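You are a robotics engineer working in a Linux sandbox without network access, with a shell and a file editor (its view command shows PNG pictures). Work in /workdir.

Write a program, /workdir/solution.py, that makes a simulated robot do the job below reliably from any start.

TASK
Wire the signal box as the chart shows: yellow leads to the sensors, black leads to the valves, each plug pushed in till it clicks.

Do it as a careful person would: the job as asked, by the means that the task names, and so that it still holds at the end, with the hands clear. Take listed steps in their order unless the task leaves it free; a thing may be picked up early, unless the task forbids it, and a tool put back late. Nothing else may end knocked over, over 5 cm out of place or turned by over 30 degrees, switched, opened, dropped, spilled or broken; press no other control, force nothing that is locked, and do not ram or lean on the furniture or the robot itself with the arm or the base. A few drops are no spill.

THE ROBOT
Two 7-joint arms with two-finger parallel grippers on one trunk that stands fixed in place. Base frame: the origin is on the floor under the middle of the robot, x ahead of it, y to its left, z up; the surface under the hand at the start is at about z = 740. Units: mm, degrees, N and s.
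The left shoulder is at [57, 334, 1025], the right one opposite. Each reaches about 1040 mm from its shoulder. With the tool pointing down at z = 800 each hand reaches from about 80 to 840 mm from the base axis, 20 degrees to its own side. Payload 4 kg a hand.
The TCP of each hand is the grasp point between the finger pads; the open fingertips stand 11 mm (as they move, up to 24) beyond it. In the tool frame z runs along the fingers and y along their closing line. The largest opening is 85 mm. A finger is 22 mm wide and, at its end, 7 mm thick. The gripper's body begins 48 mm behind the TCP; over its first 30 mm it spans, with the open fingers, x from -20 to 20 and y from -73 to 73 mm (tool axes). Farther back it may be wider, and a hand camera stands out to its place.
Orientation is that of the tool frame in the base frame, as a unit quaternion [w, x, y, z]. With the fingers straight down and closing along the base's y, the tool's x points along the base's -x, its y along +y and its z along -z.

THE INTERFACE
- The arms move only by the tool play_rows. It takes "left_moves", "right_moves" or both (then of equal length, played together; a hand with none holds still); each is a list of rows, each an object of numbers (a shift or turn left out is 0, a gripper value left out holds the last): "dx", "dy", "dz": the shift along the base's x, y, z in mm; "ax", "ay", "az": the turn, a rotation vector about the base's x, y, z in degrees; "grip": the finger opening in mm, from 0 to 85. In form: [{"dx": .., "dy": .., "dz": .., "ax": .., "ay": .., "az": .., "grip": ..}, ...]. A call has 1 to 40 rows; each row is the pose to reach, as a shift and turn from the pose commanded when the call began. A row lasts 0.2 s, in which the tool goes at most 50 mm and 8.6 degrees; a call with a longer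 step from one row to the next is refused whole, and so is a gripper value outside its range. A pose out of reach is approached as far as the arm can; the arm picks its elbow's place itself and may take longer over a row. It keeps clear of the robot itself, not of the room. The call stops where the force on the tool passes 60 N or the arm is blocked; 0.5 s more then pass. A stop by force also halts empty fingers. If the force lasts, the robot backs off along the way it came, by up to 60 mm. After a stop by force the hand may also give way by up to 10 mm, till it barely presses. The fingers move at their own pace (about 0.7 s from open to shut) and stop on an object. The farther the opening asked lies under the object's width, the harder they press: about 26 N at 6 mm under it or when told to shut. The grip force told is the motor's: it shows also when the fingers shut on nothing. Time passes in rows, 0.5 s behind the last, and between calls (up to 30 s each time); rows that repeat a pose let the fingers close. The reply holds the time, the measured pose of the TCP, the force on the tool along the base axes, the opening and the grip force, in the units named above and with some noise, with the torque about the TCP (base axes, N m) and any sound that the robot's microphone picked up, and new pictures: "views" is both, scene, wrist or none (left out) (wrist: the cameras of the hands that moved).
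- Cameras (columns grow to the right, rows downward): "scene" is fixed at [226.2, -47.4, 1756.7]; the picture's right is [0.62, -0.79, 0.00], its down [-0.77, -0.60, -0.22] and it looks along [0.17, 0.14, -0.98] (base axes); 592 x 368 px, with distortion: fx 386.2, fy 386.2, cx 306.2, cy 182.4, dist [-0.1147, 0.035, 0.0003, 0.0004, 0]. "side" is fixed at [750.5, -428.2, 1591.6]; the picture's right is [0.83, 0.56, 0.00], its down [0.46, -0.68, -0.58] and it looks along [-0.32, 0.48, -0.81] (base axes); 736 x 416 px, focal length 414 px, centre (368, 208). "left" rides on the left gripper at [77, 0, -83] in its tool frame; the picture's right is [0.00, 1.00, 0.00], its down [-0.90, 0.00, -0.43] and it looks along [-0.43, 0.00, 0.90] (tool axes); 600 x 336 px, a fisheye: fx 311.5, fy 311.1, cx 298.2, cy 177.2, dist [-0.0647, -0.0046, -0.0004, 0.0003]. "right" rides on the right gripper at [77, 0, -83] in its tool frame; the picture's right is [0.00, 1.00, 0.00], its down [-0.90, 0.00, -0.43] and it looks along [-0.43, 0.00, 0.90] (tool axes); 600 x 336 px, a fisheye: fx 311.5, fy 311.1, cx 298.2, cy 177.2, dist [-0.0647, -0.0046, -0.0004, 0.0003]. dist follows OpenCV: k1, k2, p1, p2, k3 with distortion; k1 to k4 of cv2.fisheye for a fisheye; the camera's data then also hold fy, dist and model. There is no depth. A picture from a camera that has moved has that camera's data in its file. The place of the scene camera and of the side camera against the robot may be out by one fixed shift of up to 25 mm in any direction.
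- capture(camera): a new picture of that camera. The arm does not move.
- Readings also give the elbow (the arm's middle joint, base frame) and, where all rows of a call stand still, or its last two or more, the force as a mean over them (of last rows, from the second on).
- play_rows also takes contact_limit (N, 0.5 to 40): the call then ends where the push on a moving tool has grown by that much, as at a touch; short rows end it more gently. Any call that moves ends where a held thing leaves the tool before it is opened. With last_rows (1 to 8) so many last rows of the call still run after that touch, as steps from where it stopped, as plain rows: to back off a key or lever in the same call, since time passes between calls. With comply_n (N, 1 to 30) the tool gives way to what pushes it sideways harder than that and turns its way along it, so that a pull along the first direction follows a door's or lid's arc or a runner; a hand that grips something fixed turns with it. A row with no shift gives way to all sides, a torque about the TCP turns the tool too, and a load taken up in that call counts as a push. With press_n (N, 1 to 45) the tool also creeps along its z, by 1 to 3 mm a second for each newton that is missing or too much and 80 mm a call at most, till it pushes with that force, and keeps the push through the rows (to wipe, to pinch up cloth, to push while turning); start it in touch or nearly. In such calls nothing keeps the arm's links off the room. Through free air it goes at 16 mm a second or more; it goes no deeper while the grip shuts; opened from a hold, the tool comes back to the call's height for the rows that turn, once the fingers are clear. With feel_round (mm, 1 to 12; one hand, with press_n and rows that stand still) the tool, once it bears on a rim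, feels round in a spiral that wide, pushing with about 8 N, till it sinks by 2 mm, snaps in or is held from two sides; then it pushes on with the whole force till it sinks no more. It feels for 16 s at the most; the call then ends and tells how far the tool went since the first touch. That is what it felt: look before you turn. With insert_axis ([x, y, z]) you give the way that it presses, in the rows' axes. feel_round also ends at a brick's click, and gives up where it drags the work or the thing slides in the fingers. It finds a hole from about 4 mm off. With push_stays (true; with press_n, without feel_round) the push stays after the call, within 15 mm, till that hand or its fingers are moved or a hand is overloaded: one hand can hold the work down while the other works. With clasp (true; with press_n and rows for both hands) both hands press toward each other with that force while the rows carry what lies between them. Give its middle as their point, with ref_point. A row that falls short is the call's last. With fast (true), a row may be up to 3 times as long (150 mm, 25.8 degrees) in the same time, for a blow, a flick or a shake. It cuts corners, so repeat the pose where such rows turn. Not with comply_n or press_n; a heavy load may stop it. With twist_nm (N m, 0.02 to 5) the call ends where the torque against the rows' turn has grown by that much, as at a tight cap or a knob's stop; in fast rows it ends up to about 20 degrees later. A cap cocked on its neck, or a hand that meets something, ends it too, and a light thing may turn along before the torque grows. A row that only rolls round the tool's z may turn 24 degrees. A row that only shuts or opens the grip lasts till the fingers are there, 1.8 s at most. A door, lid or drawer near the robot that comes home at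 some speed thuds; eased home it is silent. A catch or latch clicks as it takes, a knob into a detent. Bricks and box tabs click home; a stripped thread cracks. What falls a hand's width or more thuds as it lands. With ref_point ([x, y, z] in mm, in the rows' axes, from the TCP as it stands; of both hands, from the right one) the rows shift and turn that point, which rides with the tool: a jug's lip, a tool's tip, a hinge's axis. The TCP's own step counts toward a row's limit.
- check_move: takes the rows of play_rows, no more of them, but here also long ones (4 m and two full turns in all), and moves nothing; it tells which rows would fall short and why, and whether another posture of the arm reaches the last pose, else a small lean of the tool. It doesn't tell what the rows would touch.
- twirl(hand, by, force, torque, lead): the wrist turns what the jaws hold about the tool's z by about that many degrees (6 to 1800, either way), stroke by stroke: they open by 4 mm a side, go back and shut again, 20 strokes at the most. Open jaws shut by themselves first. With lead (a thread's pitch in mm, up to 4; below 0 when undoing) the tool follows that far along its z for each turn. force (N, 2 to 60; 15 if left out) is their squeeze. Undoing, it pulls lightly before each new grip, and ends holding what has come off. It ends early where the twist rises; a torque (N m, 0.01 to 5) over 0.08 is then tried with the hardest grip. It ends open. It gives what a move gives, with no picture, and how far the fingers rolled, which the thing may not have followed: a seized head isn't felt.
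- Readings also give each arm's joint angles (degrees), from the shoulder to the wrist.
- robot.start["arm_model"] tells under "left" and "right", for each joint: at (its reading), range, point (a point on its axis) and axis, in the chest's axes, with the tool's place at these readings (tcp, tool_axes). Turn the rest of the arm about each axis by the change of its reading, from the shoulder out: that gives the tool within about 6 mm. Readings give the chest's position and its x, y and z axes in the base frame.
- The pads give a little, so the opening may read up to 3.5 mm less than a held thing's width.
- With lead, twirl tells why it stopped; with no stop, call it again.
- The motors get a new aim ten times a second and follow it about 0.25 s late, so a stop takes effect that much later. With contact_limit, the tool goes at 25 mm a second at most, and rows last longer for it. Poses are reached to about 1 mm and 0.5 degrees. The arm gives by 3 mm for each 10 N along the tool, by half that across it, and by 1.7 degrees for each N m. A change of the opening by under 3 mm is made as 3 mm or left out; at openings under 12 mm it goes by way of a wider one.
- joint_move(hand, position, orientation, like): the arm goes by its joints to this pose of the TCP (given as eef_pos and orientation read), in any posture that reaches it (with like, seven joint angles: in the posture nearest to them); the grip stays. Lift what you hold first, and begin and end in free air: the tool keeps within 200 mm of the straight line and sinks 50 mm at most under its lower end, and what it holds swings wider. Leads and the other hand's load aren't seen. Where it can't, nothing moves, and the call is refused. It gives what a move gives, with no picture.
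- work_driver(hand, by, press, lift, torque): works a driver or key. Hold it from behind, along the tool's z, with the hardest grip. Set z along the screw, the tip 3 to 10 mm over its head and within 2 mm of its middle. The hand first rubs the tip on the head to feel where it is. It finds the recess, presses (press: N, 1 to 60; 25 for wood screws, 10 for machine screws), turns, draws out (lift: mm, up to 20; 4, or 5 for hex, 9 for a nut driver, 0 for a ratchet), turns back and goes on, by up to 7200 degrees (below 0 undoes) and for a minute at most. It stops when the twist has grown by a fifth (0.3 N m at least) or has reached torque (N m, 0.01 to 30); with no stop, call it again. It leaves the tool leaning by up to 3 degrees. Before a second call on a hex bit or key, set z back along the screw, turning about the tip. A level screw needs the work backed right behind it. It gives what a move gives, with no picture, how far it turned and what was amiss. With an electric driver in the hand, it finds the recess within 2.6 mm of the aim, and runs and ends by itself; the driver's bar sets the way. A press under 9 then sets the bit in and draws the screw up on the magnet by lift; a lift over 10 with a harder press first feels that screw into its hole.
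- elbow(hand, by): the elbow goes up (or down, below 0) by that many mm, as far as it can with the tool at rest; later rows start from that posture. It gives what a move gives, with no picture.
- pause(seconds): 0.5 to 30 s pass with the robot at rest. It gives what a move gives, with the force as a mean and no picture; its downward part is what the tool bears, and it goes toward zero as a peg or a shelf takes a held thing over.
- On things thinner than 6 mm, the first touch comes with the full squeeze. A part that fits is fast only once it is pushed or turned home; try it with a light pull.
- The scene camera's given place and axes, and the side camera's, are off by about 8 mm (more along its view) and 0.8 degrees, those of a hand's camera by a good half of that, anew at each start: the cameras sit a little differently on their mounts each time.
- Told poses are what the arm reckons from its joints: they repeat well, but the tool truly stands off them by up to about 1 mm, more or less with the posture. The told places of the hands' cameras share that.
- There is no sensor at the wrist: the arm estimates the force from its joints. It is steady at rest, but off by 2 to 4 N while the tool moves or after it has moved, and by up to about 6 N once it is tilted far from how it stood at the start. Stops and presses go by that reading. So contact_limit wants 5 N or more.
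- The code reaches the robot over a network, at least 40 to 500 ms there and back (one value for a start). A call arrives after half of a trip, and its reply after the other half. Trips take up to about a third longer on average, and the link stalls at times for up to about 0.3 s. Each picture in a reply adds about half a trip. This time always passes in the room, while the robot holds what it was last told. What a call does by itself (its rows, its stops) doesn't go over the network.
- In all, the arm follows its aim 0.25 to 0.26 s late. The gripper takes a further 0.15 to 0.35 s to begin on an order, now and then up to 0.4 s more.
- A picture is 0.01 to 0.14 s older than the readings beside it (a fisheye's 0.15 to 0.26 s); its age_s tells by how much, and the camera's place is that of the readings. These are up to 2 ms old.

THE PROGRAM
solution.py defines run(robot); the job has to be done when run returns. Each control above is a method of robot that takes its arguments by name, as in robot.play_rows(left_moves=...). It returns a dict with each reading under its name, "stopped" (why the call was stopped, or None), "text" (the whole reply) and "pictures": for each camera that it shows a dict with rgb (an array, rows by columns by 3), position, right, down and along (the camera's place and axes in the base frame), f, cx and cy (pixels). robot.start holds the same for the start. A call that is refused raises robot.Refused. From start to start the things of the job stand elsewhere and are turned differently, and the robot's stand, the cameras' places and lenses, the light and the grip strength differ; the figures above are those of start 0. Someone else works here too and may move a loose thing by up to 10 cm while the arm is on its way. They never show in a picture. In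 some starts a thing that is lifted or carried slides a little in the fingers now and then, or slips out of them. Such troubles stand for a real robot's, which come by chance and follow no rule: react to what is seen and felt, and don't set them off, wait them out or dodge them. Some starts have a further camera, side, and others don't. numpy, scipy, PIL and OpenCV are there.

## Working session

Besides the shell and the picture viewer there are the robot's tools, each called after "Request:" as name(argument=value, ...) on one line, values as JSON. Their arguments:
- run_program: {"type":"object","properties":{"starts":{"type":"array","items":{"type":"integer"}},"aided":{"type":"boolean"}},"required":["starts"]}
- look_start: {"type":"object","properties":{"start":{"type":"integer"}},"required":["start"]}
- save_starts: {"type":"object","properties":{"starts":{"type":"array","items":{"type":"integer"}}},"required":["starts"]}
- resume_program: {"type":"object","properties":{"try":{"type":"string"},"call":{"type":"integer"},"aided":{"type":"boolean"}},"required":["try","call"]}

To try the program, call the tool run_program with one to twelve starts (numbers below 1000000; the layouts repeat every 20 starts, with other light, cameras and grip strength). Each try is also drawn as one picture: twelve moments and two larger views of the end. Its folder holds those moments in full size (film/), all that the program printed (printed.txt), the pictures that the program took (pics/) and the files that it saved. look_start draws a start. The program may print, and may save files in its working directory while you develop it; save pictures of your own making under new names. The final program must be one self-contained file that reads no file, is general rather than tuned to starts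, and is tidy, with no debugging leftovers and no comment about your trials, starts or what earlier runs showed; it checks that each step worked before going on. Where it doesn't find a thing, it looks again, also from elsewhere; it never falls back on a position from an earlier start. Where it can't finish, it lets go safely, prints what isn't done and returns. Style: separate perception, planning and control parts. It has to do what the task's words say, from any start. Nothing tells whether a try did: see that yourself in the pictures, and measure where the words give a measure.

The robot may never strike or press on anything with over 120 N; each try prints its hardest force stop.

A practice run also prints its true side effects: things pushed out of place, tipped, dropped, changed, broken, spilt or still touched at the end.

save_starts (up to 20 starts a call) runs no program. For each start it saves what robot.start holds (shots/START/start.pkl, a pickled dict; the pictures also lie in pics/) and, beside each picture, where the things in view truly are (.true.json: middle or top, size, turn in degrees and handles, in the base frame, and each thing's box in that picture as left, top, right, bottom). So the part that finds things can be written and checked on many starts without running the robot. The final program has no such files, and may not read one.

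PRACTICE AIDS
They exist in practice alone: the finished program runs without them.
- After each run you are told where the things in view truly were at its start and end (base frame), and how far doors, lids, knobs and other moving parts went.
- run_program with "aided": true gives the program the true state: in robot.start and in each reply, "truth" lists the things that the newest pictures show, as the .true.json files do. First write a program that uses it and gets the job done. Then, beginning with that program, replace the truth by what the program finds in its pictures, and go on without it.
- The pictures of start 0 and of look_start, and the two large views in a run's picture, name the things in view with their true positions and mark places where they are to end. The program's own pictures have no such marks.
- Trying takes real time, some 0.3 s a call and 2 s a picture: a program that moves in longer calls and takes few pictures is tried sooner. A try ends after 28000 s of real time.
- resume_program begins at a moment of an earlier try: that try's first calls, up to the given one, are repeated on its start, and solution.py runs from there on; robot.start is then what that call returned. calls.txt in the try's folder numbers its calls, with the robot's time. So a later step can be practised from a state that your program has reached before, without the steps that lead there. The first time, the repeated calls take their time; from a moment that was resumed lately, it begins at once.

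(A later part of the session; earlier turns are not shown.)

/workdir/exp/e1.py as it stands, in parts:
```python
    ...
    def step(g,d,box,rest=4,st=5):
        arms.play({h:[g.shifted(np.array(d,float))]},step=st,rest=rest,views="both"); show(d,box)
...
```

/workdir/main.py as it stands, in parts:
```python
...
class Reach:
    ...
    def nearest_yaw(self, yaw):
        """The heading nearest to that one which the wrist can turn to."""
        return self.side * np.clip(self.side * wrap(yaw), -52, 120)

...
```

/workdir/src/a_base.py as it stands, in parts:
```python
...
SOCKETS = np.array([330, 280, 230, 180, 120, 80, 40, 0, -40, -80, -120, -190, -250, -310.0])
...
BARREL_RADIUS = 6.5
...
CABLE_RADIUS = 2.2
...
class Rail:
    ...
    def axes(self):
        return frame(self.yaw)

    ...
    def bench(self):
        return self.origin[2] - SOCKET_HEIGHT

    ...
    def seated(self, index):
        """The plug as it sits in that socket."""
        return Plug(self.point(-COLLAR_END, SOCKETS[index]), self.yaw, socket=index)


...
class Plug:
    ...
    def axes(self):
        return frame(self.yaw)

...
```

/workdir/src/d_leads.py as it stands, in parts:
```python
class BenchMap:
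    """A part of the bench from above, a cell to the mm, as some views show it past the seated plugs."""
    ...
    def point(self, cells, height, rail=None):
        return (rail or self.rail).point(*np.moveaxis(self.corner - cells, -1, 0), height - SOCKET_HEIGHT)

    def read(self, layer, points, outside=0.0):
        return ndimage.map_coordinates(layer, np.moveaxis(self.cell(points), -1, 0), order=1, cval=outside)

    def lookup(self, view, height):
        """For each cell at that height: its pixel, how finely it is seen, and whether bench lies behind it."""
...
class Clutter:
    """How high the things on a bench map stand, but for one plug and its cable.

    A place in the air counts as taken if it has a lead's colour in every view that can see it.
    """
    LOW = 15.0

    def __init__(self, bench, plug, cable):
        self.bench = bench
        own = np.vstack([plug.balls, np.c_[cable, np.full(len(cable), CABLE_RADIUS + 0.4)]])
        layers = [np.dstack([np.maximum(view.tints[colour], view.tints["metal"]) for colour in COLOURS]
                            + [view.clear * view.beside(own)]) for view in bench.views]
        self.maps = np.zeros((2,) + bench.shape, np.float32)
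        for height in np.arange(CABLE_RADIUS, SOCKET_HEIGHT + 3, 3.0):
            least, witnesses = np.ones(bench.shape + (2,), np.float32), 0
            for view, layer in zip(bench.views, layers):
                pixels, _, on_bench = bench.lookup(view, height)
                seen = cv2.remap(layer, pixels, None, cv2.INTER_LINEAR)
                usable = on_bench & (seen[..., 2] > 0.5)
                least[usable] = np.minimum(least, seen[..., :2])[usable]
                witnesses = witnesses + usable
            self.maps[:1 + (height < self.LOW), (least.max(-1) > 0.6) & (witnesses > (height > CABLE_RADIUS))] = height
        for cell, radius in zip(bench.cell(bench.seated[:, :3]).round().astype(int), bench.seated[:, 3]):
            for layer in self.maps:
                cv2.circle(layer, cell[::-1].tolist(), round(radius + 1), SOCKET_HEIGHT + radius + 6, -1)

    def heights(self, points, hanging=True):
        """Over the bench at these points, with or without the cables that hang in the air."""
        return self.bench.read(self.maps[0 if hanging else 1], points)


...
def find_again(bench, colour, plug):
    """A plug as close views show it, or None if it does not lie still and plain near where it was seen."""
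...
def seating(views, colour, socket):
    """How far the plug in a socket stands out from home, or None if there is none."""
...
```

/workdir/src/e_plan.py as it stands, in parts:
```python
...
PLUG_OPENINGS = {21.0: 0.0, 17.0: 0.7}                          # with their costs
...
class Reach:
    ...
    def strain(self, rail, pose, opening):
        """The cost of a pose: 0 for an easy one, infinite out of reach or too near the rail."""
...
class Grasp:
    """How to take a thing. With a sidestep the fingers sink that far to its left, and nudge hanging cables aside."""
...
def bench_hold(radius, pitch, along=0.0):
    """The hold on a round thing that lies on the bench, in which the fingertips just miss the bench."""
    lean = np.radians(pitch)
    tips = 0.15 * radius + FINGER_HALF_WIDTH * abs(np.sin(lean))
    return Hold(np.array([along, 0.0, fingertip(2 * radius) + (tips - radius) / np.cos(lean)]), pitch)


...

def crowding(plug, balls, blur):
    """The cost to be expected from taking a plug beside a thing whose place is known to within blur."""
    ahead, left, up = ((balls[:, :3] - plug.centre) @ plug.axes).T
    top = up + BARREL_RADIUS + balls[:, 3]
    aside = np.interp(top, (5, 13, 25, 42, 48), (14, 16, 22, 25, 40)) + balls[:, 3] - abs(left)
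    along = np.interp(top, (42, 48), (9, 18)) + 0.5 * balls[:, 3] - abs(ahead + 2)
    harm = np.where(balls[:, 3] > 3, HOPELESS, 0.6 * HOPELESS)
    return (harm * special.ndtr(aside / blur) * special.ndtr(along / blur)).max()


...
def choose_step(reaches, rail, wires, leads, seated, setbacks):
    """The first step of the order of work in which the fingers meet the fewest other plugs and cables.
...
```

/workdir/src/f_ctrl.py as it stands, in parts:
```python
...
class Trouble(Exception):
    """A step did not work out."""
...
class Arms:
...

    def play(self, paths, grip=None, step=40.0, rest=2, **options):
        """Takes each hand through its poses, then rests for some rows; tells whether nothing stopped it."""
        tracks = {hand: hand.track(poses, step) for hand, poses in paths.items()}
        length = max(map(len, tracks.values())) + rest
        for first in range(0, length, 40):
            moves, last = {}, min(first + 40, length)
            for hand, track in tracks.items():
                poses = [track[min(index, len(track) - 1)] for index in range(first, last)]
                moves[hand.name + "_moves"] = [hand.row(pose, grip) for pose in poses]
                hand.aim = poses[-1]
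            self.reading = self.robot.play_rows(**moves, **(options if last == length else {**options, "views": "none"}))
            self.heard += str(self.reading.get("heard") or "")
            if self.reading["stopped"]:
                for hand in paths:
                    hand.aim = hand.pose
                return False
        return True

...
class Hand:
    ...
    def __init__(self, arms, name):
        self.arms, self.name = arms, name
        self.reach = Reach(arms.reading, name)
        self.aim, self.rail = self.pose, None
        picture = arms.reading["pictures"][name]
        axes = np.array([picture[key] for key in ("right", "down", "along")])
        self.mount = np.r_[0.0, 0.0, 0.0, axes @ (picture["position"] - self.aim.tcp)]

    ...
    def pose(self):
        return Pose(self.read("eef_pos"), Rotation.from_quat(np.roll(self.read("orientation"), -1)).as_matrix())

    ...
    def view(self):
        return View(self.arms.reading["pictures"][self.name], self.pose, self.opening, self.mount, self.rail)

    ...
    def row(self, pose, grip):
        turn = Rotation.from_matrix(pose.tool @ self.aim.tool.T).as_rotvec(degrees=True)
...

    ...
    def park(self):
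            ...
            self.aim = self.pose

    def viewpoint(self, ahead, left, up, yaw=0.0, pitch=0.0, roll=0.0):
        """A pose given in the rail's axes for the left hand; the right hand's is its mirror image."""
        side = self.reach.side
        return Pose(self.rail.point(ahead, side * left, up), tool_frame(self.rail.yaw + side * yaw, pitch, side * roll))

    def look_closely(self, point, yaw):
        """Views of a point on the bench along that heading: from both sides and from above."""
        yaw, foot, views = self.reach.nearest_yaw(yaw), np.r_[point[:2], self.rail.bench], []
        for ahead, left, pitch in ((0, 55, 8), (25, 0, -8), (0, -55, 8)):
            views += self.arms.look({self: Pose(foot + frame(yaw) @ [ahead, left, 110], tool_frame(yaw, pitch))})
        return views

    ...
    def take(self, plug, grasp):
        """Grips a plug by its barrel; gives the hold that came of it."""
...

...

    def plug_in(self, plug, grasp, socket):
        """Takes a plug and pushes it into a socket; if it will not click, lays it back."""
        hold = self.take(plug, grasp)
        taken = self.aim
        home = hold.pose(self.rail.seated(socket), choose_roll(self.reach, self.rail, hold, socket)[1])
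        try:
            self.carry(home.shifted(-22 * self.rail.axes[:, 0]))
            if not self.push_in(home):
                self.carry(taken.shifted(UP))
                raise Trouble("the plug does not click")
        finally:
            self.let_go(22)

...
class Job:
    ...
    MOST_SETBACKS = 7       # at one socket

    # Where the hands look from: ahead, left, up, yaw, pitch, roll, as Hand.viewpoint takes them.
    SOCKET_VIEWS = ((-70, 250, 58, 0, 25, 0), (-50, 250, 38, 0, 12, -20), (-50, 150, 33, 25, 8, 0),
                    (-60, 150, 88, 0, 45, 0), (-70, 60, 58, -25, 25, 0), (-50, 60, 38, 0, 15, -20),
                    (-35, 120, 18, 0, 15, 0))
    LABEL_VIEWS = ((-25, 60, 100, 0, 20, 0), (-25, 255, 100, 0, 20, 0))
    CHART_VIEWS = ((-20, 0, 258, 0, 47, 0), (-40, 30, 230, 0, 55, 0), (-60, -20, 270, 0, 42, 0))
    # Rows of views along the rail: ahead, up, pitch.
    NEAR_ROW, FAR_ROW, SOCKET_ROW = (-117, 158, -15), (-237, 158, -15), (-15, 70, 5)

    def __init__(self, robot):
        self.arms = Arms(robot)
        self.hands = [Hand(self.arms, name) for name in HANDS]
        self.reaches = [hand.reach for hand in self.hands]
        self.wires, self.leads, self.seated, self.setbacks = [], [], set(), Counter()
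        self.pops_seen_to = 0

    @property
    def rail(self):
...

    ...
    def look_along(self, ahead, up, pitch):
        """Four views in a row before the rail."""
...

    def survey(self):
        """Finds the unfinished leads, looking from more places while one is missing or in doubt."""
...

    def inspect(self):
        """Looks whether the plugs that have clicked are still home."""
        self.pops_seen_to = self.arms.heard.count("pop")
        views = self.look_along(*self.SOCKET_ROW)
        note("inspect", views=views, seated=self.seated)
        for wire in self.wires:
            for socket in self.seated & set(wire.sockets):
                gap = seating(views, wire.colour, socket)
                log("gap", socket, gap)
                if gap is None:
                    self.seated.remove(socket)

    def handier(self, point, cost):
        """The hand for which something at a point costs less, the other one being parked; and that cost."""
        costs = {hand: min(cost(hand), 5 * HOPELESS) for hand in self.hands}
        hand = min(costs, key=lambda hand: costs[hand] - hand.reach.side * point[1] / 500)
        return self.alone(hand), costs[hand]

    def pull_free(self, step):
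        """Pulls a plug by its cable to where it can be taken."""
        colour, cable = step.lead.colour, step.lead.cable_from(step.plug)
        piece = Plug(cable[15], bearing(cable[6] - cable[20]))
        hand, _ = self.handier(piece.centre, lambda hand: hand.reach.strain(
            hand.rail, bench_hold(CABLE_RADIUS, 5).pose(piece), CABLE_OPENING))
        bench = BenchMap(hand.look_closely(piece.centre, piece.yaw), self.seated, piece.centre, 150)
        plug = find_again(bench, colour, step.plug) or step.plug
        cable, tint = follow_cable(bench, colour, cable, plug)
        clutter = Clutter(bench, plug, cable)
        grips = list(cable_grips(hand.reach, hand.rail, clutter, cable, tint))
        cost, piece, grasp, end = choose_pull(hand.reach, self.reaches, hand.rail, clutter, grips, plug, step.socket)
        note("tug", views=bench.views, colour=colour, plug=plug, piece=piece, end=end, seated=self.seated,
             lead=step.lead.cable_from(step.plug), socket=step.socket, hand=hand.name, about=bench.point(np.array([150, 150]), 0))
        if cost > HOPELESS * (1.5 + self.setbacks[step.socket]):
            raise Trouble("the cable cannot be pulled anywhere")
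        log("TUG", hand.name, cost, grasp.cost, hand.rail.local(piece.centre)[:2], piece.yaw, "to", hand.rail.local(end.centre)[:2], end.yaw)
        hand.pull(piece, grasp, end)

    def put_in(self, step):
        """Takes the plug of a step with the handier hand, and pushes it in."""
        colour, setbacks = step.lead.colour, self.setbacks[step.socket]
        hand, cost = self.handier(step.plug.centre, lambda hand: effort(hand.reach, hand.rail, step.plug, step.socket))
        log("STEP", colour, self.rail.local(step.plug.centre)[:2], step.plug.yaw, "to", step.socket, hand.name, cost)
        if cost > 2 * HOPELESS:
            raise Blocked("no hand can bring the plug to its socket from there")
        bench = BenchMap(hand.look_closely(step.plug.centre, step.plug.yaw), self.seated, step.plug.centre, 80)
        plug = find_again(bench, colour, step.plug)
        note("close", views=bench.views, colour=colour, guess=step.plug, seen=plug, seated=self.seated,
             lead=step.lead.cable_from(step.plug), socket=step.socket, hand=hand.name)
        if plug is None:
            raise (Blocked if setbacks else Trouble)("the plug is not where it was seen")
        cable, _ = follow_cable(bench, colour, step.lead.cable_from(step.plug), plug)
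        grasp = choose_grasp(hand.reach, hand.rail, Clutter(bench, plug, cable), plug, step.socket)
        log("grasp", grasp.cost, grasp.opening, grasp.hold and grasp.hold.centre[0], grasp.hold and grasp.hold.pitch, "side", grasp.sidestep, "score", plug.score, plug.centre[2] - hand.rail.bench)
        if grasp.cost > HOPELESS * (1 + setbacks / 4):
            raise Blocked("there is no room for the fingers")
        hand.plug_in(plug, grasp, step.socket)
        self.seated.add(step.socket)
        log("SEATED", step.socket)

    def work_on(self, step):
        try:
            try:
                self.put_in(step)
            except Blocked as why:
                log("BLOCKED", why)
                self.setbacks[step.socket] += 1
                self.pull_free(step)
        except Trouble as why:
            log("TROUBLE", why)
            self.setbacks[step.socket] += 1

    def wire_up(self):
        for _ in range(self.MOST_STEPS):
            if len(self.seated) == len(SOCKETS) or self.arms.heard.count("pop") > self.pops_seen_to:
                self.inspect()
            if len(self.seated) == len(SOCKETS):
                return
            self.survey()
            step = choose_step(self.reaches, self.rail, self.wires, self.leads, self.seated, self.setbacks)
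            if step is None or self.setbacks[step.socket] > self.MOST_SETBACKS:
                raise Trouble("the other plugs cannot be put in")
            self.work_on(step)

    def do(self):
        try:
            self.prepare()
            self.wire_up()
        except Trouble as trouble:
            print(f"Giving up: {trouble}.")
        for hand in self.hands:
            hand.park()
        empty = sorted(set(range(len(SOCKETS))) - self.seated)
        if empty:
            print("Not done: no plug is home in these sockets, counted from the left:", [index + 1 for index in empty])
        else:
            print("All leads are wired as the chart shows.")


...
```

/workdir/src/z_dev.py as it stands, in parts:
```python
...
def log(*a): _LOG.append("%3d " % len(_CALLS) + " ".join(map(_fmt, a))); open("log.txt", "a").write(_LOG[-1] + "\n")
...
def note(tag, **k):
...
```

```bash
cd /workdir && python - <<'E'
import re
def sub(f,a,b):
    s=open(f).read(); assert s.count(a)==1,(f,a,s.count(a)); open(f,'w').write(s.replace(a,b))
d='src/d_leads.py'; c='src/f_ctrl.py'
sub(d,'''    A place in the air counts as taken if it has a lead's colour in every view that can see it.
''','''    A place in the air counts as taken if it has a lead's colour in every view that can see it,
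    and a place on the bench also if no view shows it.
''')
sub(d,'''        self.maps = np.zeros((2,) + bench.shape, np.float32)
''','''        shown = sum(cv2.remap(view.clear, bench.lookup(view, 0.0)[0], None, cv2.INTER_LINEAR) for view in bench.views)
        self.maps = np.array([CABLE_RADIUS * (shown < 0.5)] * 2, np.float32)
''')
sub(d,'''self.bench.read(self.maps[0 if hanging else 1], points)''','''self.bench.read(self.maps[0 if hanging else 1], points, outside=CABLE_RADIUS)''')
sub(c,'''    def play(self, paths, grip=None''','''    def call(self, control, **arguments):
        try:
            self.reading = getattr(self.robot, control)(**arguments)
        except self.robot.Refused as refusal:
            raise Trouble(f"the robot refuses a move: {refusal}") from refusal
        self.heard += str(self.reading.get("heard") or "")

    def play(self, paths, grip=None''')
sub(c,'''            self.reading = self.robot.play_rows(**moves, **(options if last == length else {**options, "views": "none"}))
            self.heard += str(self.reading.get("heard") or "")
''','''            self.call("play_rows", **moves, **(options if last == length else {**options, "views": "none"}))
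''')
sub(c,'''                hand.aim = poses[-1]
''','')
sub(c,'''            moves, last = {}, min(first + 40, length)
            for hand, track in tracks.items():
                poses = [track[min(index, len(track) - 1)] for index in range(first, last)]
                moves[hand.name + "_moves"] = [hand.row(pose, grip) for pose in poses]
''','''            last = min(first + 40, length)
            parts = {hand: [track[min(index, len(track) - 1)] for index in range(first, last)]
                     for hand, track in tracks.items()}
            moves = {f"{hand.name}_moves": [hand.row(pose, grip) for pose in part] for hand, part in parts.items()}
''')
sub(c,'''            if self.reading["stopped"]:
                for hand in paths:
                    hand.aim = hand.pose
                return False
''','''            for hand, part in parts.items():
                hand.aim = hand.pose if self.reading["stopped"] else part[-1]
            if self.reading["stopped"]:
                return False
''')
sub(c,'''        self.aim, self.rail = self.pose, None
''','''        self.aim, self.rail, self.posture = self.pose, None, self.read("joint angles")
''')
sub(c,'''    def viewpoint(self''','''    def straighten(self):
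        """Brings an arm whose shoulder has flipped over back to the posture that it began in."""
        if self.read("joint angles")[1] * self.posture[1] < 0:
            log("STRAIGHTEN", self.name, self.read("joint angles"))
            self.park()
            self.arms.call("joint_move", hand=self.name, position=self.read("eef_pos").tolist(),
                           orientation=self.read("orientation").tolist(), like=self.posture.tolist())
            self.aim = self.pose

    def viewpoint(self''')
sub(c,'''    def look_closely(self, point, yaw):
        """Views of a point on the bench along that heading: from both sides and from above."""
        yaw, foot, views = self.reach.nearest_yaw(yaw), np.r_[point[:2], self.rail.bench], []
        for ahead, left, pitch in ((0, 55, 8), (25, 0, -8), (0, -55, 8)):
''','''    def look_closely(self, point, yaw, behind=False):
        """Views of a point on the bench along that heading: from both sides, from above, and of what is behind it."""
        yaw, foot, views = self.reach.nearest_yaw(yaw), np.r_[point[:2], self.rail.bench], []
        for ahead, left, pitch in ((-25, 0, -25),) * behind + ((0, 55, 8), (25, 0, -8), (0, -55, 8)):
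''')
sub(c,'''hand.look_closely(piece.centre, piece.yaw), self.seated, piece.centre, 150)
        plug = find_again(bench, colour, step.plug) or step.plug''','''hand.look_closely(piece.centre, piece.yaw, behind=True), self.seated, piece.centre, 190)
        plug = find_again(bench, colour, step.plug) or step.plug''')
sub(c,'''np.array([150, 150])''','''np.array([190, 190])''')
sub(c,'''        for _ in range(self.MOST_STEPS):
''','''        for _ in range(self.MOST_STEPS):
            for hand in self.hands:
                hand.straighten()
''')
E
grep -n "def find_again" -A14 src/d_leads.py | head -5; sed -n 1,60p exp/e3.py
```

```text
283:def find_again(bench, colour, plug):
284-    """A plug as close views show it, or None if it does not lie still and plain near where it was seen."""
285-    def change(found):
286-        return np.linalg.norm((found.centre - plug.centre)[:2]) + 0.25 * abs(wrap(found.yaw - plug.yaw))
287-

def run(robot):
    robot=_Rec(robot); arms=Arms(robot)
    rail=Rail(np.array([580.5,-9.6,782.4]),0.); arms.rail={h:rail for h in HANDS}
    arms.park("right"); h="left"
    def tp():
        return [(*map(int,t["centre"]),t["tilt"]) for t in arms.reading.get("truth") or [] if "plug" in t["name"] and t["centre"][2]>760]
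    p=Plug(np.array([549,242,746.9]),-5); p=Plug(p.point(-2.5),-5); hold=grasp_hold(p,rail,0); g=hold.pose(p)
    arms.go({h:arms.over(h,g.shifted(40*UP))},20); arms.play({h:[g]},step=6); arms.play({h:[g]},0,rest=6)
    A=rail.axes[:,0]; first=True
    for up,pitch,left in ((0,0,0),(3,0,0),(-3,0,0),(-4.5,0,0),(0,5,0),(0,-5,0),(0,0,3),(-2,-8,0),(5,0,0)):
        s=rail.seated(1); q=Plug(s.centre,0,pitch); q=Plug(q.centre+(s.point(PIN_END-4)-q.point(PIN_END-4))+[0,left,up],0,pitch)
        home=hold.pose(q); before=home.shifted(-14*A)
        arms.go({h:[g.shifted(36*UP)]*first+[before]},step=10); first=False
        arms.play({h:[before]},rest=2); idle=arms.force(h); arms.heard=""; out=[]
        for over in (-4,0,3,6,9):
            arms.play({h:[home.shifted(over*A)]},step=2.5,rest=2); F=arms.force(h)-idle
            out.append("%d: s%.1f F%s"%(over,(home.tcp-arms.pose(h).tcp)@A,np.round(F).astype(int).tolist()))
            if arms.heard or F[0]<-15: break
        print((up,pitch,left),"plain",out[0],out[-1],arms.heard)
        if not arms.heard:
            arms.play({h:[home.shifted(-11*A)]},step=3,rest=1); t=arms.reading["time"]
            arms.play({h:[arms.aim[h]]},rest=2,press_n=16,feel_round=5,insert_axis=[1,0,0],views="wrist")
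            print("  feel t%.1f"%(arms.reading["time"]-t),np.round(arms.pose(h).tcp-home.tcp,1),np.round(arms.force(h)-idle),arms.heard,tp(),(arms.reading["stopped"] or "")[:150],flush=True)
            log(arms.reading["text"])
            arms.aim[h]=arms.pose(h)
        arms.play({h:[arms.aim[h].shifted(-22*A)]},step=3,rest=1)
        arms.play({h:[hold.pose(s).shifted(-20*A)]},step=3,rest=2,views="wrist"); print("  out",arms.opening(h),tp(),flush=True)
```

```bash
cd /workdir && python - <<'E'
def sub(f,a,b):
    s=open(f).read(); assert s.count(a)==1,(f,a,s.count(a)); open(f,'w').write(s.replace(a,b))
d='src/d_leads.py'; c='src/f_ctrl.py'; e='src/e_plan.py'
sub(c,'''    def look_closely(self, point, yaw, behind=False):
        """Views of a point on the bench along that heading: from both sides, from above, and of what is behind it."""
        yaw, foot, views = self.reach.nearest_yaw(yaw), np.r_[point[:2], self.rail.bench], []
        for ahead, left, pitch in ((-25, 0, -25),) * behind + ((0, 55, 8), (25, 0, -8), (0, -55, 8)):
''','''    def look_at(self, thing, places):
        """Close views of a thing on the bench, from these places in its own axes."""
        yaw, foot, views = self.reach.nearest_yaw(thing.yaw), np.r_[thing.centre[:2], self.rail.bench], []
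        for ahead, left, pitch in places:
''')
sub(c,'''        bench = BenchMap(hand.look_closely(piece.centre, piece.yaw, behind=True), self.seated, piece.centre, 190)
        plug = find_again(bench, colour, step.plug) or step.plug
''','''        views = hand.look_at(piece, self.CLOSE_VIEWS)
        plug = find_again(BenchMap(views, self.seated, step.plug.centre, 80), colour, step.plug) or step.plug
        bench = BenchMap(views + hand.look_at(piece, self.REAR_VIEWS), self.seated, piece.centre, 190)
''')
sub(c,'''hand.look_closely(step.plug.centre, step.plug.yaw)''','''hand.look_at(step.plug, self.CLOSE_VIEWS)''')
sub(c,'''    # Rows of views along the rail''','''    # Views of a thing on the bench, and of what lies behind it: ahead, left, pitch.
    CLOSE_VIEWS, REAR_VIEWS = ((0, 55, 8), (25, 0, -8), (0, -55, 8)), ((-25, 0, -25),)
    # Rows of views along the rail''')
sub(c,'''        self.wires, self.leads, self.seated, self.setbacks = [], [], set(), Counter()
        self.pops_seen_to = 0
''','''        self.wires, self.leads, self.setbacks, self.pops_seen_to = [], [], Counter(), 0
        self.served, self.seated = set(), set()     # sockets that a plug was brought to, and that it clicked into
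''')
s=open(c).read(); a=s.index("    def inspect(self):"); b=s.index("    def handier(self")
s=s[:a]+'''    def inspect(self):
        """Looks which sockets hold their plugs; gives the gaps of those that are not home."""
        self.pops_seen_to = self.arms.heard.count("pop")
        views = self.look_along(*self.SOCKET_ROW)
        note("inspect", views=views, seated=self.seated)
        gaps = {socket: seating(views, wire.colour, socket)
                for wire in self.wires for socket in self.served & set(wire.sockets)}
        log("gaps", gaps)
        self.served = {socket for socket, gap in gaps.items() if gap is not None}
        self.seated = {socket for socket in self.seated & self.served if gaps[socket] < 2.5}
        return {socket: gaps[socket] for socket in self.served - self.seated}

'''+s[b:]
a=s.index("    def work_on(self"); b=s.index("    def do(self")
s=s[:a]+'''    def push_home(self, socket, gap):
        """Takes a plug that stands out of its socket, and pushes it in anew."""
        hand, _ = self.handier(self.rail.socket(socket), lambda hand: regrasp(hand.reach, hand.rail, socket).cost)
        log("AGAIN", socket, gap, hand.name)
        plug = Plug(hand.rail.seated(socket).point(-gap), hand.rail.yaw)
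        hand.plug_in(plug, regrasp(hand.reach, hand.rail, socket), socket)
        self.seated.add(socket)

    def work_on(self, step):
        try:
            self.put_in(step)
        except Blocked as why:
            log("BLOCKED", why)
            self.setbacks[step.socket] += 1
            self.pull_free(step)

    def attempt(self, socket, action, *arguments):
        """Does something for a socket, and counts it as a setback there if it goes wrong."""
        if self.setbacks[socket] > self.MOST_SETBACKS:
            raise Trouble(f"the plug for socket {socket + 1} cannot be put in")
        try:
            action(*arguments)
        except Trouble as why:
            log("TROUBLE", why)
            self.setbacks[socket] += 1

    def wire_up(self):
        for _ in range(self.MOST_STEPS):
            for hand in self.hands:
                hand.straighten()
            popped = self.arms.heard.count("pop") > self.pops_seen_to
            if popped or self.served > self.seated or len(self.seated) == len(SOCKETS):
                gaps = self.inspect()
                if len(self.seated) == len(SOCKETS):
                    return
                for socket, gap in gaps.items():
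                    self.attempt(socket, self.push_home, socket, gap)
                if gaps:
                    continue
            self.survey()
            step = choose_step(self.reaches, self.rail, self.wires, self.leads, self.seated, self.setbacks)
            if step is None:
                raise Trouble("the other leads are not found")
            self.attempt(step.socket, self.work_on, step)
        raise Trouble("too many steps have gone wrong")

'''+s[b:]
open(c,'w').write(s)
sub(c,'''        hand.plug_in(plug, grasp, step.socket)
''','''        hold = hand.take(plug, grasp)
        self.served.add(step.socket)
        hand.plug_in(hold, step.socket)
''')
sub(c,'''        hand.plug_in(plug, regrasp(hand.reach, hand.rail, socket), socket)
''','''        hand.plug_in(hand.take(plug, regrasp(hand.reach, hand.rail, socket)), socket)
''')
sub(c,'''    def plug_in(self, plug, grasp, socket):
        """Takes a plug and pushes it into a socket; if it will not click, lays it back."""
        hold = self.take(plug, grasp)
''','''    def plug_in(self, hold, socket):
        """Pushes the plug that was just taken into a socket; if it will not click, lays it back."""
''')
sub(e,'''def crowding(plug''','''def regrasp(reach, rail, socket):
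    """The best way for an arm to take a plug that sticks in a socket."""
    holds = [bench_hold(BARREL_RADIUS, pitch, -1.0) for pitch in (0, 6, 12, 18)]
    opening, home = max(PLUG_OPENINGS), rail.seated(socket)
    return min((Grasp(reach.strain(rail, hold.pose(home), opening) + (hold.pitch / 8) ** 2, hold, opening)
                for hold in holds), key=lambda grasp: grasp.cost)


def crowding(plug''')
E
sh build.sh && grep -n "look_closely" src/*
```

```text
(no output)
```

Request:
run_program(starts=[1,3,4,5], aided=true)

```text
start 1: the program ran to its end; ended at 1449 s after 453 calls; force stops 0; side effects: none; picture: runs/013_start1/film.png
truly, at the start (base frame, mm): yellow lead middle [467.0, 366.0, 743.0]; yellow plug middle [594.0, 360.0, 746.0], turned -104.0 degrees; yellow plug middle [582.0, 312.0, 746.0], turned -104.0 degrees; yellow lead middle [574.0, 345.0, 744.0]; yellow plug middle [697.0, 321.0, 746.0], turned -115.0 degrees; yellow plug middle [676.0, 275.0, 746.0], turned -115.0 degrees; yellow lead middle [523.0, 208.0, 743.0]; yellow plug middle [642.0, 164.0, 746.0], turned -122.0 degrees; yellow plug middle [615.0, 121.0, 746.0], turned -122.0 degrees; yellow lead middle [491.0, 45.0, 743.0]; yellow plug middle [618.0, 49.0, 746.0], turned -99.0 degrees; yellow plug middle [609.0, 0.0, 746.0], turned -99.0 degrees; black lead middle [489.0, -71.0, 743.0]; black plug middle [613.0, -47.0, 746.0], turned -91.0 degrees; black plug middle [613.0, -97.0, 746.0], turned -91.0 degrees; black lead middle [564.0, -43.0, 744.0]
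truly, at the end (base frame, mm): yellow lead middle [611.0, 243.0, 766.0]; yellow plug middle [716.0, 370.0, 782.0], turned -90.0 degrees; yellow plug middle [717.0, 120.0, 782.0], turned -90.0 degrees; yellow lead middle [597.0, 215.0, 760.0]; yellow plug middle [717.0, 270.0, 782.0], turned -90.0 degrees; yellow plug middle [717.0, 160.0, 782.0], turned -90.0 degrees; yellow lead middle [598.0, 153.0, 761.0]; yellow plug middle [717.0, 220.0, 782.0], turned -90.0 degrees; yellow plug middle [717.0, 80.0, 782.0], turned -90.0 degrees; yellow lead middle [616.0, 180.0, 769.0]; yellow plug middle [717.0, 320.0, 782.0], turned -90.0 degrees; yellow plug middle [717.0, 40.0, 782.0], turned -90.0 degrees; black lead middle [614.0, -136.0, 768.0]; black plug middle [717.0, 0.0, 782.0], turned -89.0 degrees; black plug middle [717.0, -270.0, 782.0], turned -91.0 degrees; black lead middle [602.0, -168.0, 760.0]
All leads are wired as the chart shows.
time 1449.0 snaps 14 blocked 6 pops 1 troubles 1

start 3: the program ran to its end; ended at 884 s after 322 calls; force stops 0; side effects: none; picture: runs/013_start3/film.png
truly, at the start (base frame, mm): yellow lead middle [554.0, 223.0, 743.0]; yellow plug middle [678.0, 247.0, 746.0], turned -91.0 degrees; yellow plug middle [678.0, 197.0, 746.0], turned -91.0 degrees; yellow lead middle [527.0, 155.0, 743.0]; yellow plug middle [653.0, 166.0, 746.0], turned -96.0 degrees; yellow plug middle [647.0, 116.0, 746.0], turned -97.0 degrees; yellow lead middle [523.0, 1.0, 743.0]; yellow plug middle [638.0, 55.0, 746.0], turned -76.0 degrees; yellow plug middle [650.0, 6.0, 746.0], turned -76.0 degrees; yellow lead middle [512.0, -92.0, 743.0]; yellow plug middle [630.0, -46.0, 746.0], turned -80.0 degrees; yellow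 plug middle [639.0, -96.0, 746.0], turned -80.0 degrees; black lead middle [542.0, -178.0, 743.0]; black plug middle [661.0, -135.0, 746.0], turned -82.0 degrees; black plug middle [668.0, -184.0, 746.0], turned -82.0 degrees; black lead middle [483.0, -315.0, 744.0]
truly, at the end (base frame, mm): yellow lead middle [610.0, 145.0, 765.0]; yellow plug middle [717.0, 270.0, 782.0], turned -89.0 degrees; yellow plug middle [716.0, 20.0, 782.0], turned -91.0 degrees; yellow lead middle [597.0, 111.0, 759.0]; yellow plug middle [717.0, 170.0, 782.0], turned -90.0 degrees; yellow plug middle [717.0, 60.0, 782.0], turned -90.0 degrees; yellow lead middle [616.0, 79.0, 768.0]; yellow plug middle [717.0, 220.0, 782.0], turned -90.0 degrees; yellow plug middle [717.0, -60.0, 782.0], turned -90.0 degrees; yellow lead middle [597.0, 52.0, 763.0]; yellow plug middle [717.0, 120.0, 782.0], turned -90.0 degrees; yellow plug middle [717.0, -20.0, 782.0], turned -91.0 degrees; black lead middle [625.0, -190.0, 763.0]; black plug middle [717.0, -180.0, 782.0], turned -90.0 degrees; black plug middle [716.0, -309.0, 782.0], turned -93.0 degrees; black lead middle [609.0, -186.0, 762.0]
All leads are wired as the chart shows.
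time 883.8 snaps 14 blocked 2 pops 0 troubles 0

start 4: the program ran to its end; ended at 1368 s after 448 calls; force stops 0; side effects: none; picture: runs/013_start4/film.png
truly, at the start (base frame, mm): yellow lead middle [539.0, 344.0, 743.0]; yellow plug middle [659.0, 303.0, 746.0], turned -120.0 degrees; yellow plug middle [633.0, 260.0, 746.0], turned -120.0 degrees; yellow lead middle [521.0, 91.0, 744.0]; yellow plug middle [611.0, 179.0, 746.0], turned -58.0 degrees; yellow plug middle [636.0, 141.0, 747.0], turned -59.0 degrees; yellow lead middle [561.0, 109.0, 746.0]; yellow plug middle [677.0, 101.0, 747.0], turned 97.0 degrees; yellow plug middle [675.0, 56.0, 746.0], turned 60.0 degrees; yellow lead middle [547.0, -77.0, 743.0]; yellow plug middle [658.0, -15.0, 746.0], turned -72.0 degrees; yellow plug middle [673.0, -63.0, 746.0], turned -72.0 degrees; black lead middle [551.0, -202.0, 744.0]; black plug middle [643.0, -106.0, 746.0], turned -54.0 degrees; black plug middle [661.0, -156.0, 746.0], turned -51.0 degrees; black lead middle [474.0, -305.0, 744.0]
truly, at the end (base frame, mm): yellow lead middle [611.0, 145.0, 765.0]; yellow plug middle [717.0, 270.0, 782.0], turned -90.0 degrees; yellow plug middle [717.0, 20.0, 782.0], turned -91.0 degrees; yellow lead middle [598.0, 99.0, 761.0]; yellow plug middle [717.0, 170.0, 781.0], turned -91.0 degrees; yellow plug middle [717.0, 60.0, 782.0], turned -90.0 degrees; yellow lead middle [609.0, 51.0, 765.0]; yellow plug middle [716.0, 120.0, 782.0], turned 91.0 degrees; yellow plug middle [717.0, -20.0, 782.0], turned 90.0 degrees; yellow lead middle [617.0, 79.0, 766.0]; yellow plug middle [717.0, 220.0, 782.0], turned -89.0 degrees; yellow plug middle [717.0, -60.0, 782.0],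 turned -90.0 degrees; black lead middle [597.0, -240.0, 761.0]; black plug middle [717.0, -180.0, 781.0], turned -90.0 degrees; black plug middle [716.0, -309.0, 781.0], turned -93.0 degrees; black lead middle [627.0, -244.0, 764.0]
Giving up: the plug for socket 9 cannot be put in.
Not done: no plug is home in these sockets, counted from the left: [9]
time 1367.6 snaps 13 blocked 9 pops 0 troubles 5

start 5: the program ran to its end; ended at 1064 s after 305 calls; force stops 0; side effects: none; picture: runs/013_start5/film.png
truly, at the start (base frame, mm): yellow lead middle [410.0, 342.0, 743.0]; yellow plug middle [513.0, 416.0, 746.0], turned -64.0 degrees; yellow plug middle [532.0, 370.0, 746.0], turned -71.0 degrees; yellow lead middle [417.0, 266.0, 744.0]; yellow plug middle [539.0, 297.0, 746.0], turned -84.0 degrees; yellow plug middle [542.0, 247.0, 746.0], turned -88.0 degrees; yellow lead middle [344.0, 198.0, 743.0]; yellow plug middle [470.0, 216.0, 746.0], turned -93.0 degrees; yellow plug middle [467.0, 166.0, 746.0], turned -93.0 degrees; yellow lead middle [416.0, 119.0, 744.0]; yellow plug middle [542.0, 152.0, 746.0], turned -85.0 degrees; yellow plug middle [536.0, 105.0, 747.0], turned -84.0 degrees; black lead middle [419.0, 56.0, 744.0]; black plug middle [540.0, 65.0, 746.0], turned -100.0 degrees; black plug middle [542.0, 14.0, 746.0], turned -96.0 degrees; black lead middle [375.0, -40.0, 743.0]
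truly, at the end (base frame, mm): yellow lead middle [460.0, 294.0, 767.0]; yellow plug middle [567.0, 420.0, 782.0], turned -90.0 degrees; yellow plug middle [567.0, 170.0, 782.0], turned -90.0 degrees; yellow lead middle [447.0, 262.0, 760.0]; yellow plug middle [567.0, 320.0, 782.0], turned -90.0 degrees; yellow plug middle [567.0, 210.0, 782.0], turned -90.0 degrees; yellow lead middle [344.0, 198.0, 743.0]; yellow plug middle [470.0, 216.0, 747.0], turned -94.0 degrees; yellow plug middle [467.0, 166.0, 746.0], turned -93.0 degrees; yellow lead middle [455.0, 153.0, 754.0]; yellow plug middle [567.0, 270.0, 782.0], turned -90.0 degrees; yellow plug middle [556.0, 89.0, 748.0], turned -54.0 degrees; black lead middle [457.0, -44.0, 754.0]; black plug middle [566.0, 75.0, 746.0], turned -78.0 degrees; black plug middle [567.0, -160.0, 782.0], turned -90.0 degrees; black lead middle [374.0, -40.0, 743.0]
Giving up: the plug for socket 11 cannot be put in.
Not done: no plug is home in these sockets, counted from the left: [2, 7, 8, 9, 11, 14]
time 1063.3 snaps 8 blocked 5 pops 0 troubles 10
```

```bash
cd /workdir; cat runs/013_start5/log.txt | grep -v "^ *[0-9]* \(down\|width\)" | cut -c1-170
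```

```text
  0 rail 0.87
 10 left 68 [580.2 89.7 782.6] -0.20
 20 right 65 [580.7 89.4 781.8] 0.01
 21 [(0, 5), (1, 7), (2, 4), (3, 6), (9, 11), (10, 12), (8, 13)] 0.38
 25 survey 8 [] [7.3, 8.3, 8.8, 7.9, 7.8, 7.4, 9.6]
 25 plan 10.05
 26 STEP black [-40.0 -76.0] -6.20 to 12 right 0.00
 29 grasp 0.00 21.00 -1.00 0 side 0 score 0.85 6.74
 38 push 0 over 5.98 short -0.05 force 11.01 snap
 41 SEATED 12
 45 survey 8 [] [7.6, 8.6, 7.9, 7.9, 10.5, 7.5, 7.7]
 45 plan 18.16
 46 STEP black [-24.0 -8.0] 23.80 to 10 left 3.45
 49 grasp 10.47 17.00 2.00 18 side -8 score 0.80 6.73
 49 BLOCKED there is no room for the fingers
 53 TROUBLE the cable cannot be pulled anywhere
 57 survey 8 [] [7.7, 9.0, 7.8, 7.3, 10.1, 7.3, 7.7]
 57 plan 24.00
 58 STEP black [-24.0 -8.0] 23.80 to 10 left 3.45
 61 grasp 11.47 17.00 2.00 18 side -8 score 0.78 6.36
 63 TROUBLE the left hand does not get where it is sent
 67 survey 8 [] [8.4, 8.0, 8.0, 7.2, 10.4, 7.8, 7.7]
 67 plan 26.97
 68 STEP black [-24.0 -8.0] 23.80 to 10 left 3.45
 71 grasp 10.47 17.00 2.00 18 side -8 score 0.82 6.54
 73 TROUBLE the left hand does not get where it is sent
 77 survey 8 [] [9.0, 7.8, 7.1, 7.5, 9.9, 7.4, 7.8]
 77 plan 29.74
 78 STEP black [-23.0 -8.0] 23.80 to 10 left 3.46
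 81 grasp 10.47 17.00 2.00 18 side -8 score 0.74 6.66
 83 TROUBLE the left hand does not get where it is sent
 87 survey 8 [] [9.1, 7.9, 7.5, 7.6, 10.6, 7.3, 7.9]
 87 plan 32.88
 88 STEP yellow [-39.0 157.0] 5.80 to 4 left 0.00
 91 grasp 0.00 21.00 -1.00 0 side 0 score 0.88 6.33
100 push 0 over 5.92 short -0.91 force 12.00 snap
103 SEATED 4
107 survey 8 [] [7.7, 7.8, 8.7, 8.0, 10.2, 7.7, 7.9]
107 plan 31.91
108 STEP yellow [-19.0 221.0] 11.80 to 2 left 1.95
111 grasp 0.40 21.00 -4.50 6 side 0 score 0.83 6.57
120 push 0 over 4.80 short -0.65 force 11.62 snap
123 SEATED 2
127 survey 8 [] [8.2, 8.9, 7.8, 10.8, 7.8, 7.5]
127 plan 32.19
128 STEP black [-23.0 -7.0] 23.80 to 10 left 3.46
131 grasp 9.97 17.00 2.00 18 side -8 score 0.79 6.60
133 TROUBLE the left hand does not get where it is sent
137 survey 8 [] [8.5, 7.7, 8.4, 10.1, 7.5, 7.7]
137 plan 35.24
138 STEP black [-23.0 -8.0] 23.80 to 10 left 3.46
141 grasp 10.47 17.00 2.00 18 side -8 score 0.82 6.53
143 TROUBLE the left hand does not get where it is sent
147 survey 8 [] [8.6, 7.5, 7.9, 10.7, 7.5, 8.1]
147 plan 37.95
148 STEP yellow [-43.0 58.0] 29.80 to 3 left 0.00
151 grasp 0.00 21.00 -1.00 0 side 0 score 0.86 6.30
160 push 0 over 4.90 short -0.59 force 10.57 snap
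163 SEATED 3
167 survey 8 [] [10.1, 7.6, 7.7, 8.6, 7.3, 7.9]
167 plan 41.91
168 STEP yellow [-26.0 -3.0] 35.80 to 6 left 6.29
171 grasp 77.82 17.00 -8.00 18 side 23 score 0.72 6.50
171 BLOCKED there is no room for the fingers
175 TUG left 1.90 0.47 [-55.4 -25.7] 27.35 to [-83.5 -95.2] 53.52
177 TROUBLE the left hand does not get where it is sent
181 survey 8 [] [9.3, 7.6, 8.0, 8.6, 7.6, 7.6]
181 plan 47.26
182 STEP yellow [-26.0 -3.0] 35.80 to 6 left 6.29
185 grasp 78.82 17.00 -8.00 18 side 23 score 0.73 6.50
185 BLOCKED there is no room for the fingers
189 TUG left 1.90 0.47 [-53.4 -25.2] 27.45 to [-81.4 -94.8] 53.69
191 TROUBLE the left hand does not get where it is sent
195 survey 8 [] [9.9, 8.7, 7.8, 8.9, 7.7, 7.8]
195 plan 53.36
196 STEP yellow [-50.0 279.0] 23.80 to 5 left 0.00
199 grasp 0.00 21.00 -1.00 0 side 0 score 0.86 6.54
208 push 0 over 5.27 short -0.49 force 10.87 snap
211 SEATED 5
215 survey 8 [] [6.7, 10.2, 7.9, 9.0, 7.5, 7.8]
215 plan 51.99
216 STEP yellow [-67.0 319.0] 47.80 to 0 left 0.00
219 grasp 0.00 21.00 -1.00 0 side 0 score 0.82 6.56
228 push 0 over 4.63 short -0.15 force 11.68 snap
231 SEATED 0
235 survey 8 [] [10.1, 7.9, 8.8, 7.5, 8.2]
235 plan 53.33
236 STEP black [-16.0 -15.0] 11.80 to 10 left 3.45
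239 grasp 36.47 17.00 -4.50 16 side -15 score 0.62 6.46
239 BLOCKED there is no room for the fingers
243 TUG left 38.81 24.23 [-167.2 -91.1] 55.87 to [-200.2 -53.6] 40.32
245 TROUBLE the left hand does not get where it is sent
249 survey 8 [] [9.6, 7.9, 8.4, 7.5, 8.2]
249 plan 58.62
250 STEP yellow [-26.0 -3.0] 35.80 to 6 left 6.29
253 grasp 76.32 17.00 -8.00 20 side 23 score 0.73 6.50
253 BLOCKED there is no room for the fingers
257 TUG left 2.62 1.19 [-54.8 -25.2] 27.73 to [-82.7 -94.8] 53.88
259 TROUBLE the left hand does not get where it is sent
263 survey 8 [] [10.4, 7.9, 8.8, 7.6, 7.7]
263 plan 64.75
264 STEP black [-101.0 -287.0] -0.20 to 9 right 0.00
267 grasp 0.00 21.00 -1.00 0 side 0 score 0.80 6.49
276 push 0 over 6.82 short -1.72 force 11.48 snap
279 SEATED 9
283 survey 8 [] [10.1, 8.2, 6.2, 8.5, 7.6]
283 plan 64.79
284 STEP black [-81.0 -331.0] -54.20 to 11 right 0.00
287 grasp 0.00 21.00 -1.00 0 side 0 score 0.81 6.87
296 push 0 over 6.78 short -1.27 force 12.62 snap
299 SEATED 11
303 survey 8 [] [9.2, 8.2, 8.8, 7.2]
303 plan 67.19
```

```bash
cd /workdir && cat runs/013_start4/log.txt | grep -v "^ *[0-9]* \(down\|width\|plan\|push\)" | cut -c1-170; cat sv.py
```

```text
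  0 rail 0.56
 10 left 63 [730.9 -58.9 782.2] 0.06
 20 right 63 [730.3 -59.0 782.2] 0.13
 21 [(0, 5), (1, 7), (2, 4), (3, 6), (9, 11), (10, 12), (8, 13)] 0.38
 25 survey 8 [] [7.5, 7.9, 7.3, 7.4, 8.4, 6.5, 6.9]
 26 STEP black [-72.0 -98.0] 42.06 to 12 right 0.35
 29 grasp 0.00 21.00 -1.00 2 side 0 score 0.82 6.59
 40 SEATED 12
 46 survey 12 ['black'] [7.3, 7.7, 7.7, 7.7, 5.4, 7.6]
 47 STEP black [-104.0 -42.0] 48.06 to 10 right 0.62
 50 grasp 0.40 21.00 -4.50 4 side 0 score 0.78 7.03
 62 SEATED 10
 66 survey 8 [] [7.6, 7.1, 7.2, 7.5, 7.6, 7.8]
 67 STEP yellow [-74.0 44.0] 18.06 to 1 left 1.22
 70 grasp 0.00 21.00 -1.00 6 side 0 score 0.87 6.42
 82 SEATED 1
 86 survey 8 [] [6.0, 7.7, 7.8, 7.6, 7.8, 7.6]
 87 STEP yellow [-51.0 13.0] -47.94 to 7 right 2.31
 90 grasp 0.00 21.00 -1.00 6 side 0 score 0.87 7.11
102 SEATED 7
106 survey 8 [] [7.4, 7.7, 7.7, 7.9, 8.1]
107 STEP yellow [-57.0 117.0] -29.94 to 6 left 2.68
110 grasp 0.00 21.00 -1.00 8 side 0 score 0.85 7.01
122 SEATED 6
128 survey 12 ['yellow'] [53.9, 7.3, 7.1, 8.4, 7.7]
129 STEP yellow [-21.0 138.0] 30.06 to 3 left 6.88
132 grasp 0.40 21.00 -4.50 18 side 0 score 0.87 6.49
149 SEATED 3
153 survey 8 [] [7.3, 7.4, 8.0, 7.5]
154 STEP yellow [-99.0 321.0] -29.94 to 5 left 1.94
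157 grasp 0.00 21.00 -1.00 8 side 0 score 0.89 6.66
169 SEATED 5
173 survey 8 [] [6.4, 7.3, 8.0, 7.6]
174 STEP yellow [-46.0 347.0] 54.06 to 0 left 0.65
177 grasp 0.00 21.00 -1.00 4 side 0 score 0.83 6.37
189 SEATED 0
193 survey 8 [] [7.7, 7.5, 7.7]
194 STEP black [-129.0 -245.0] -17.94 to 8 right 1.00
197 grasp 30.70 17.00 -8.00 -4 side 23 score 0.47 6.52
197 BLOCKED there is no room for the fingers
201 TUG right 8.93 2.03 [-270.2 -224.9] 1.60 to [-297.9 -213.2] -1.22
212 survey 8 [] [7.5, 8.0, 7.9]
213 STEP black [-161.0 -241.0] -29.94 to 9 right 0.78
216 grasp 15.70 17.00 -4.50 8 side 23 score 0.68 6.55
216 BLOCKED there is no room for the fingers
220 TUG right 19.26 12.30 [-233.4 -213.7] 17.44 to [-252.3 -190.3] 8.25
223 stopped stopped in row 22 (right hand): the force on the tool changed by as much as was asked; the commanded pose now lies on the row's line, as far along as the tool
225 TROUBLE something is under the fingers
229 survey 8 [] [7.4, 8.4, 8.7]
230 STEP yellow [-89.0 195.0] 48.06 to 4 left 1.31
233 grasp 2.67 21.00 -1.00 6 side 8 score 0.84 6.36
245 SEATED 4
249 survey 8 [] [7.9, 8.5, 8.1]
250 STEP yellow [-114.0 246.0] 48.06 to 2 left 0.62
253 grasp 7.35 21.00 -8.00 4 side 15 score 0.68 6.77
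265 SEATED 2
269 survey 8 [] [8.4, 7.8]
270 STEP black [-160.0 -239.0] -23.94 to 8 right 1.00
273 grasp 16.29 21.00 2.00 20 side 15 score 0.64 6.61
273 BLOCKED there is no room for the fingers
277 TUG right 19.06 13.34 [-233.0 -212.2] 17.81 to [-251.8 -188.8] 8.62
282 TROUBLE something is under the fingers
286 survey 8 [] [8.8, 8.4]
287 STEP black [-160.0 -240.0] -29.94 to 8 right 1.00
290 grasp 14.87 17.00 2.00 18 side 15 score 0.64 6.67
290 BLOCKED there is no room for the fingers
294 TUG right 15.71 8.90 [-234.2 -211.7] 16.72 to [-253.3 -188.6] 7.56
299 TROUBLE something is under the fingers
303 survey 8 [] [7.8, 7.6]
304 STEP black [-160.0 -240.0] -29.94 to 9 right 0.78
307 grasp 14.37 17.00 2.00 18 side 15 score 0.65 6.61
307 BLOCKED there is no room for the fingers
311 TUG right 10.90 6.71 [-236.7 -211.9] 16.26 to [-268.4 -173.3] 2.97
314 stopped stopped in row 21 (right hand): the force on the tool changed by as much as was asked; the commanded pose now lies on the row's line, as far along as the tool
316 TROUBLE something is under the fingers
320 survey 8 [] [8.6, 8.4]
321 STEP black [-185.0 -316.0] -29.94 to 11 right 0.49
324 grasp 0.00 21.00 -1.00 2 side 0 score 0.89 7.73
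336 SEATED 11
342 survey 12 ['black'] [75.0, 11.5]
343 STEP black [-87.0 -304.0] -59.94 to 9 right 0.78
346 grasp 0.00 21.00 -1.00 4 side 0 score 0.85 7.14
358 SEATED 9
360 survey 4 [] [8.0]
361 STEP black [-163.0 -250.0] -71.94 to 13 right 0.37
364 grasp 24.55 17.00 2.00 8 side -15 score 0.71 6.64
364 BLOCKED there is no room for the fingers
368 TUG right 6.65 2.18 [-206.5 -104.7] -77.57 to [-130.8 -24.9] -106.08
379 survey 8 [] [8.8]
380 STEP black [-152.0 -200.0] -83.94 to 13 right 0.37
383 grasp 24.80 17.00 2.00 6 side 0 score 0.57 6.75
383 BLOCKED there is no room for the fingers
387 TUG right 8.39 2.57 [-131.3 -29.2] -97.87 to [-112.6 17.2] -101.60
396 survey 4 [] [7.9]
397 STEP black [-147.0 -183.0] -95.94 to 13 right 0.37
400 grasp 0.24 21.00 -1.00 2 side 0 score 0.78 6.58
412 SEATED 13
414 survey 4 [] [10.7]
415 STEP black [-196.0 -211.0] -107.94 to 8 right 1.00
418 grasp 19.06 17.00 -8.00 6 side -23 score 0.71 6.72
418 BLOCKED there is no room for the fingers
422 TUG right 34.68 11.69 [-186.2 -172.6] -86.62 to [-165.4 -151.0] -101.66
427 TROUBLE something is under the fingers
429 survey 4 [] [10.5]
430 STEP black [-201.0 -210.0] -107.94 to 8 right 1.00
433 grasp 24.71 17.00 2.00 8 side -8 score 0.70 6.57
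433 BLOCKED there is no room for the fingers
437 TUG right 41.17 18.53 [-184.6 -160.4] -116.41 to [-175.2 -132.0] -116.41
446 survey 4 [] [11.5]
from dev import *
# sv.py cols run:call,call[:centre] ...   (top views of surveys with the leads found)
ims=[]
for a in sys.argv[2:]:
  run,cs,*rest=a.split(':'); cs=range(*map(int,cs.split('-'))) if '-' in cs else [int(c) for c in cs.split(',')]
  for n in notes(run,['survey'],cs):
    im=drawleads(n['views'][:8],n['leads'],-360,450)
    if rest: mid=int(rest[0]); im=im[:,max(450-mid-250,0):450-mid+250].copy()
    cv2.putText(im,run.split('start')[1]+':%d'%n['call'],(3,im.shape[0]-5),0,.5,(0,255,255),1); ims.append(im)
grid(ims,int(sys.argv[1]))
```

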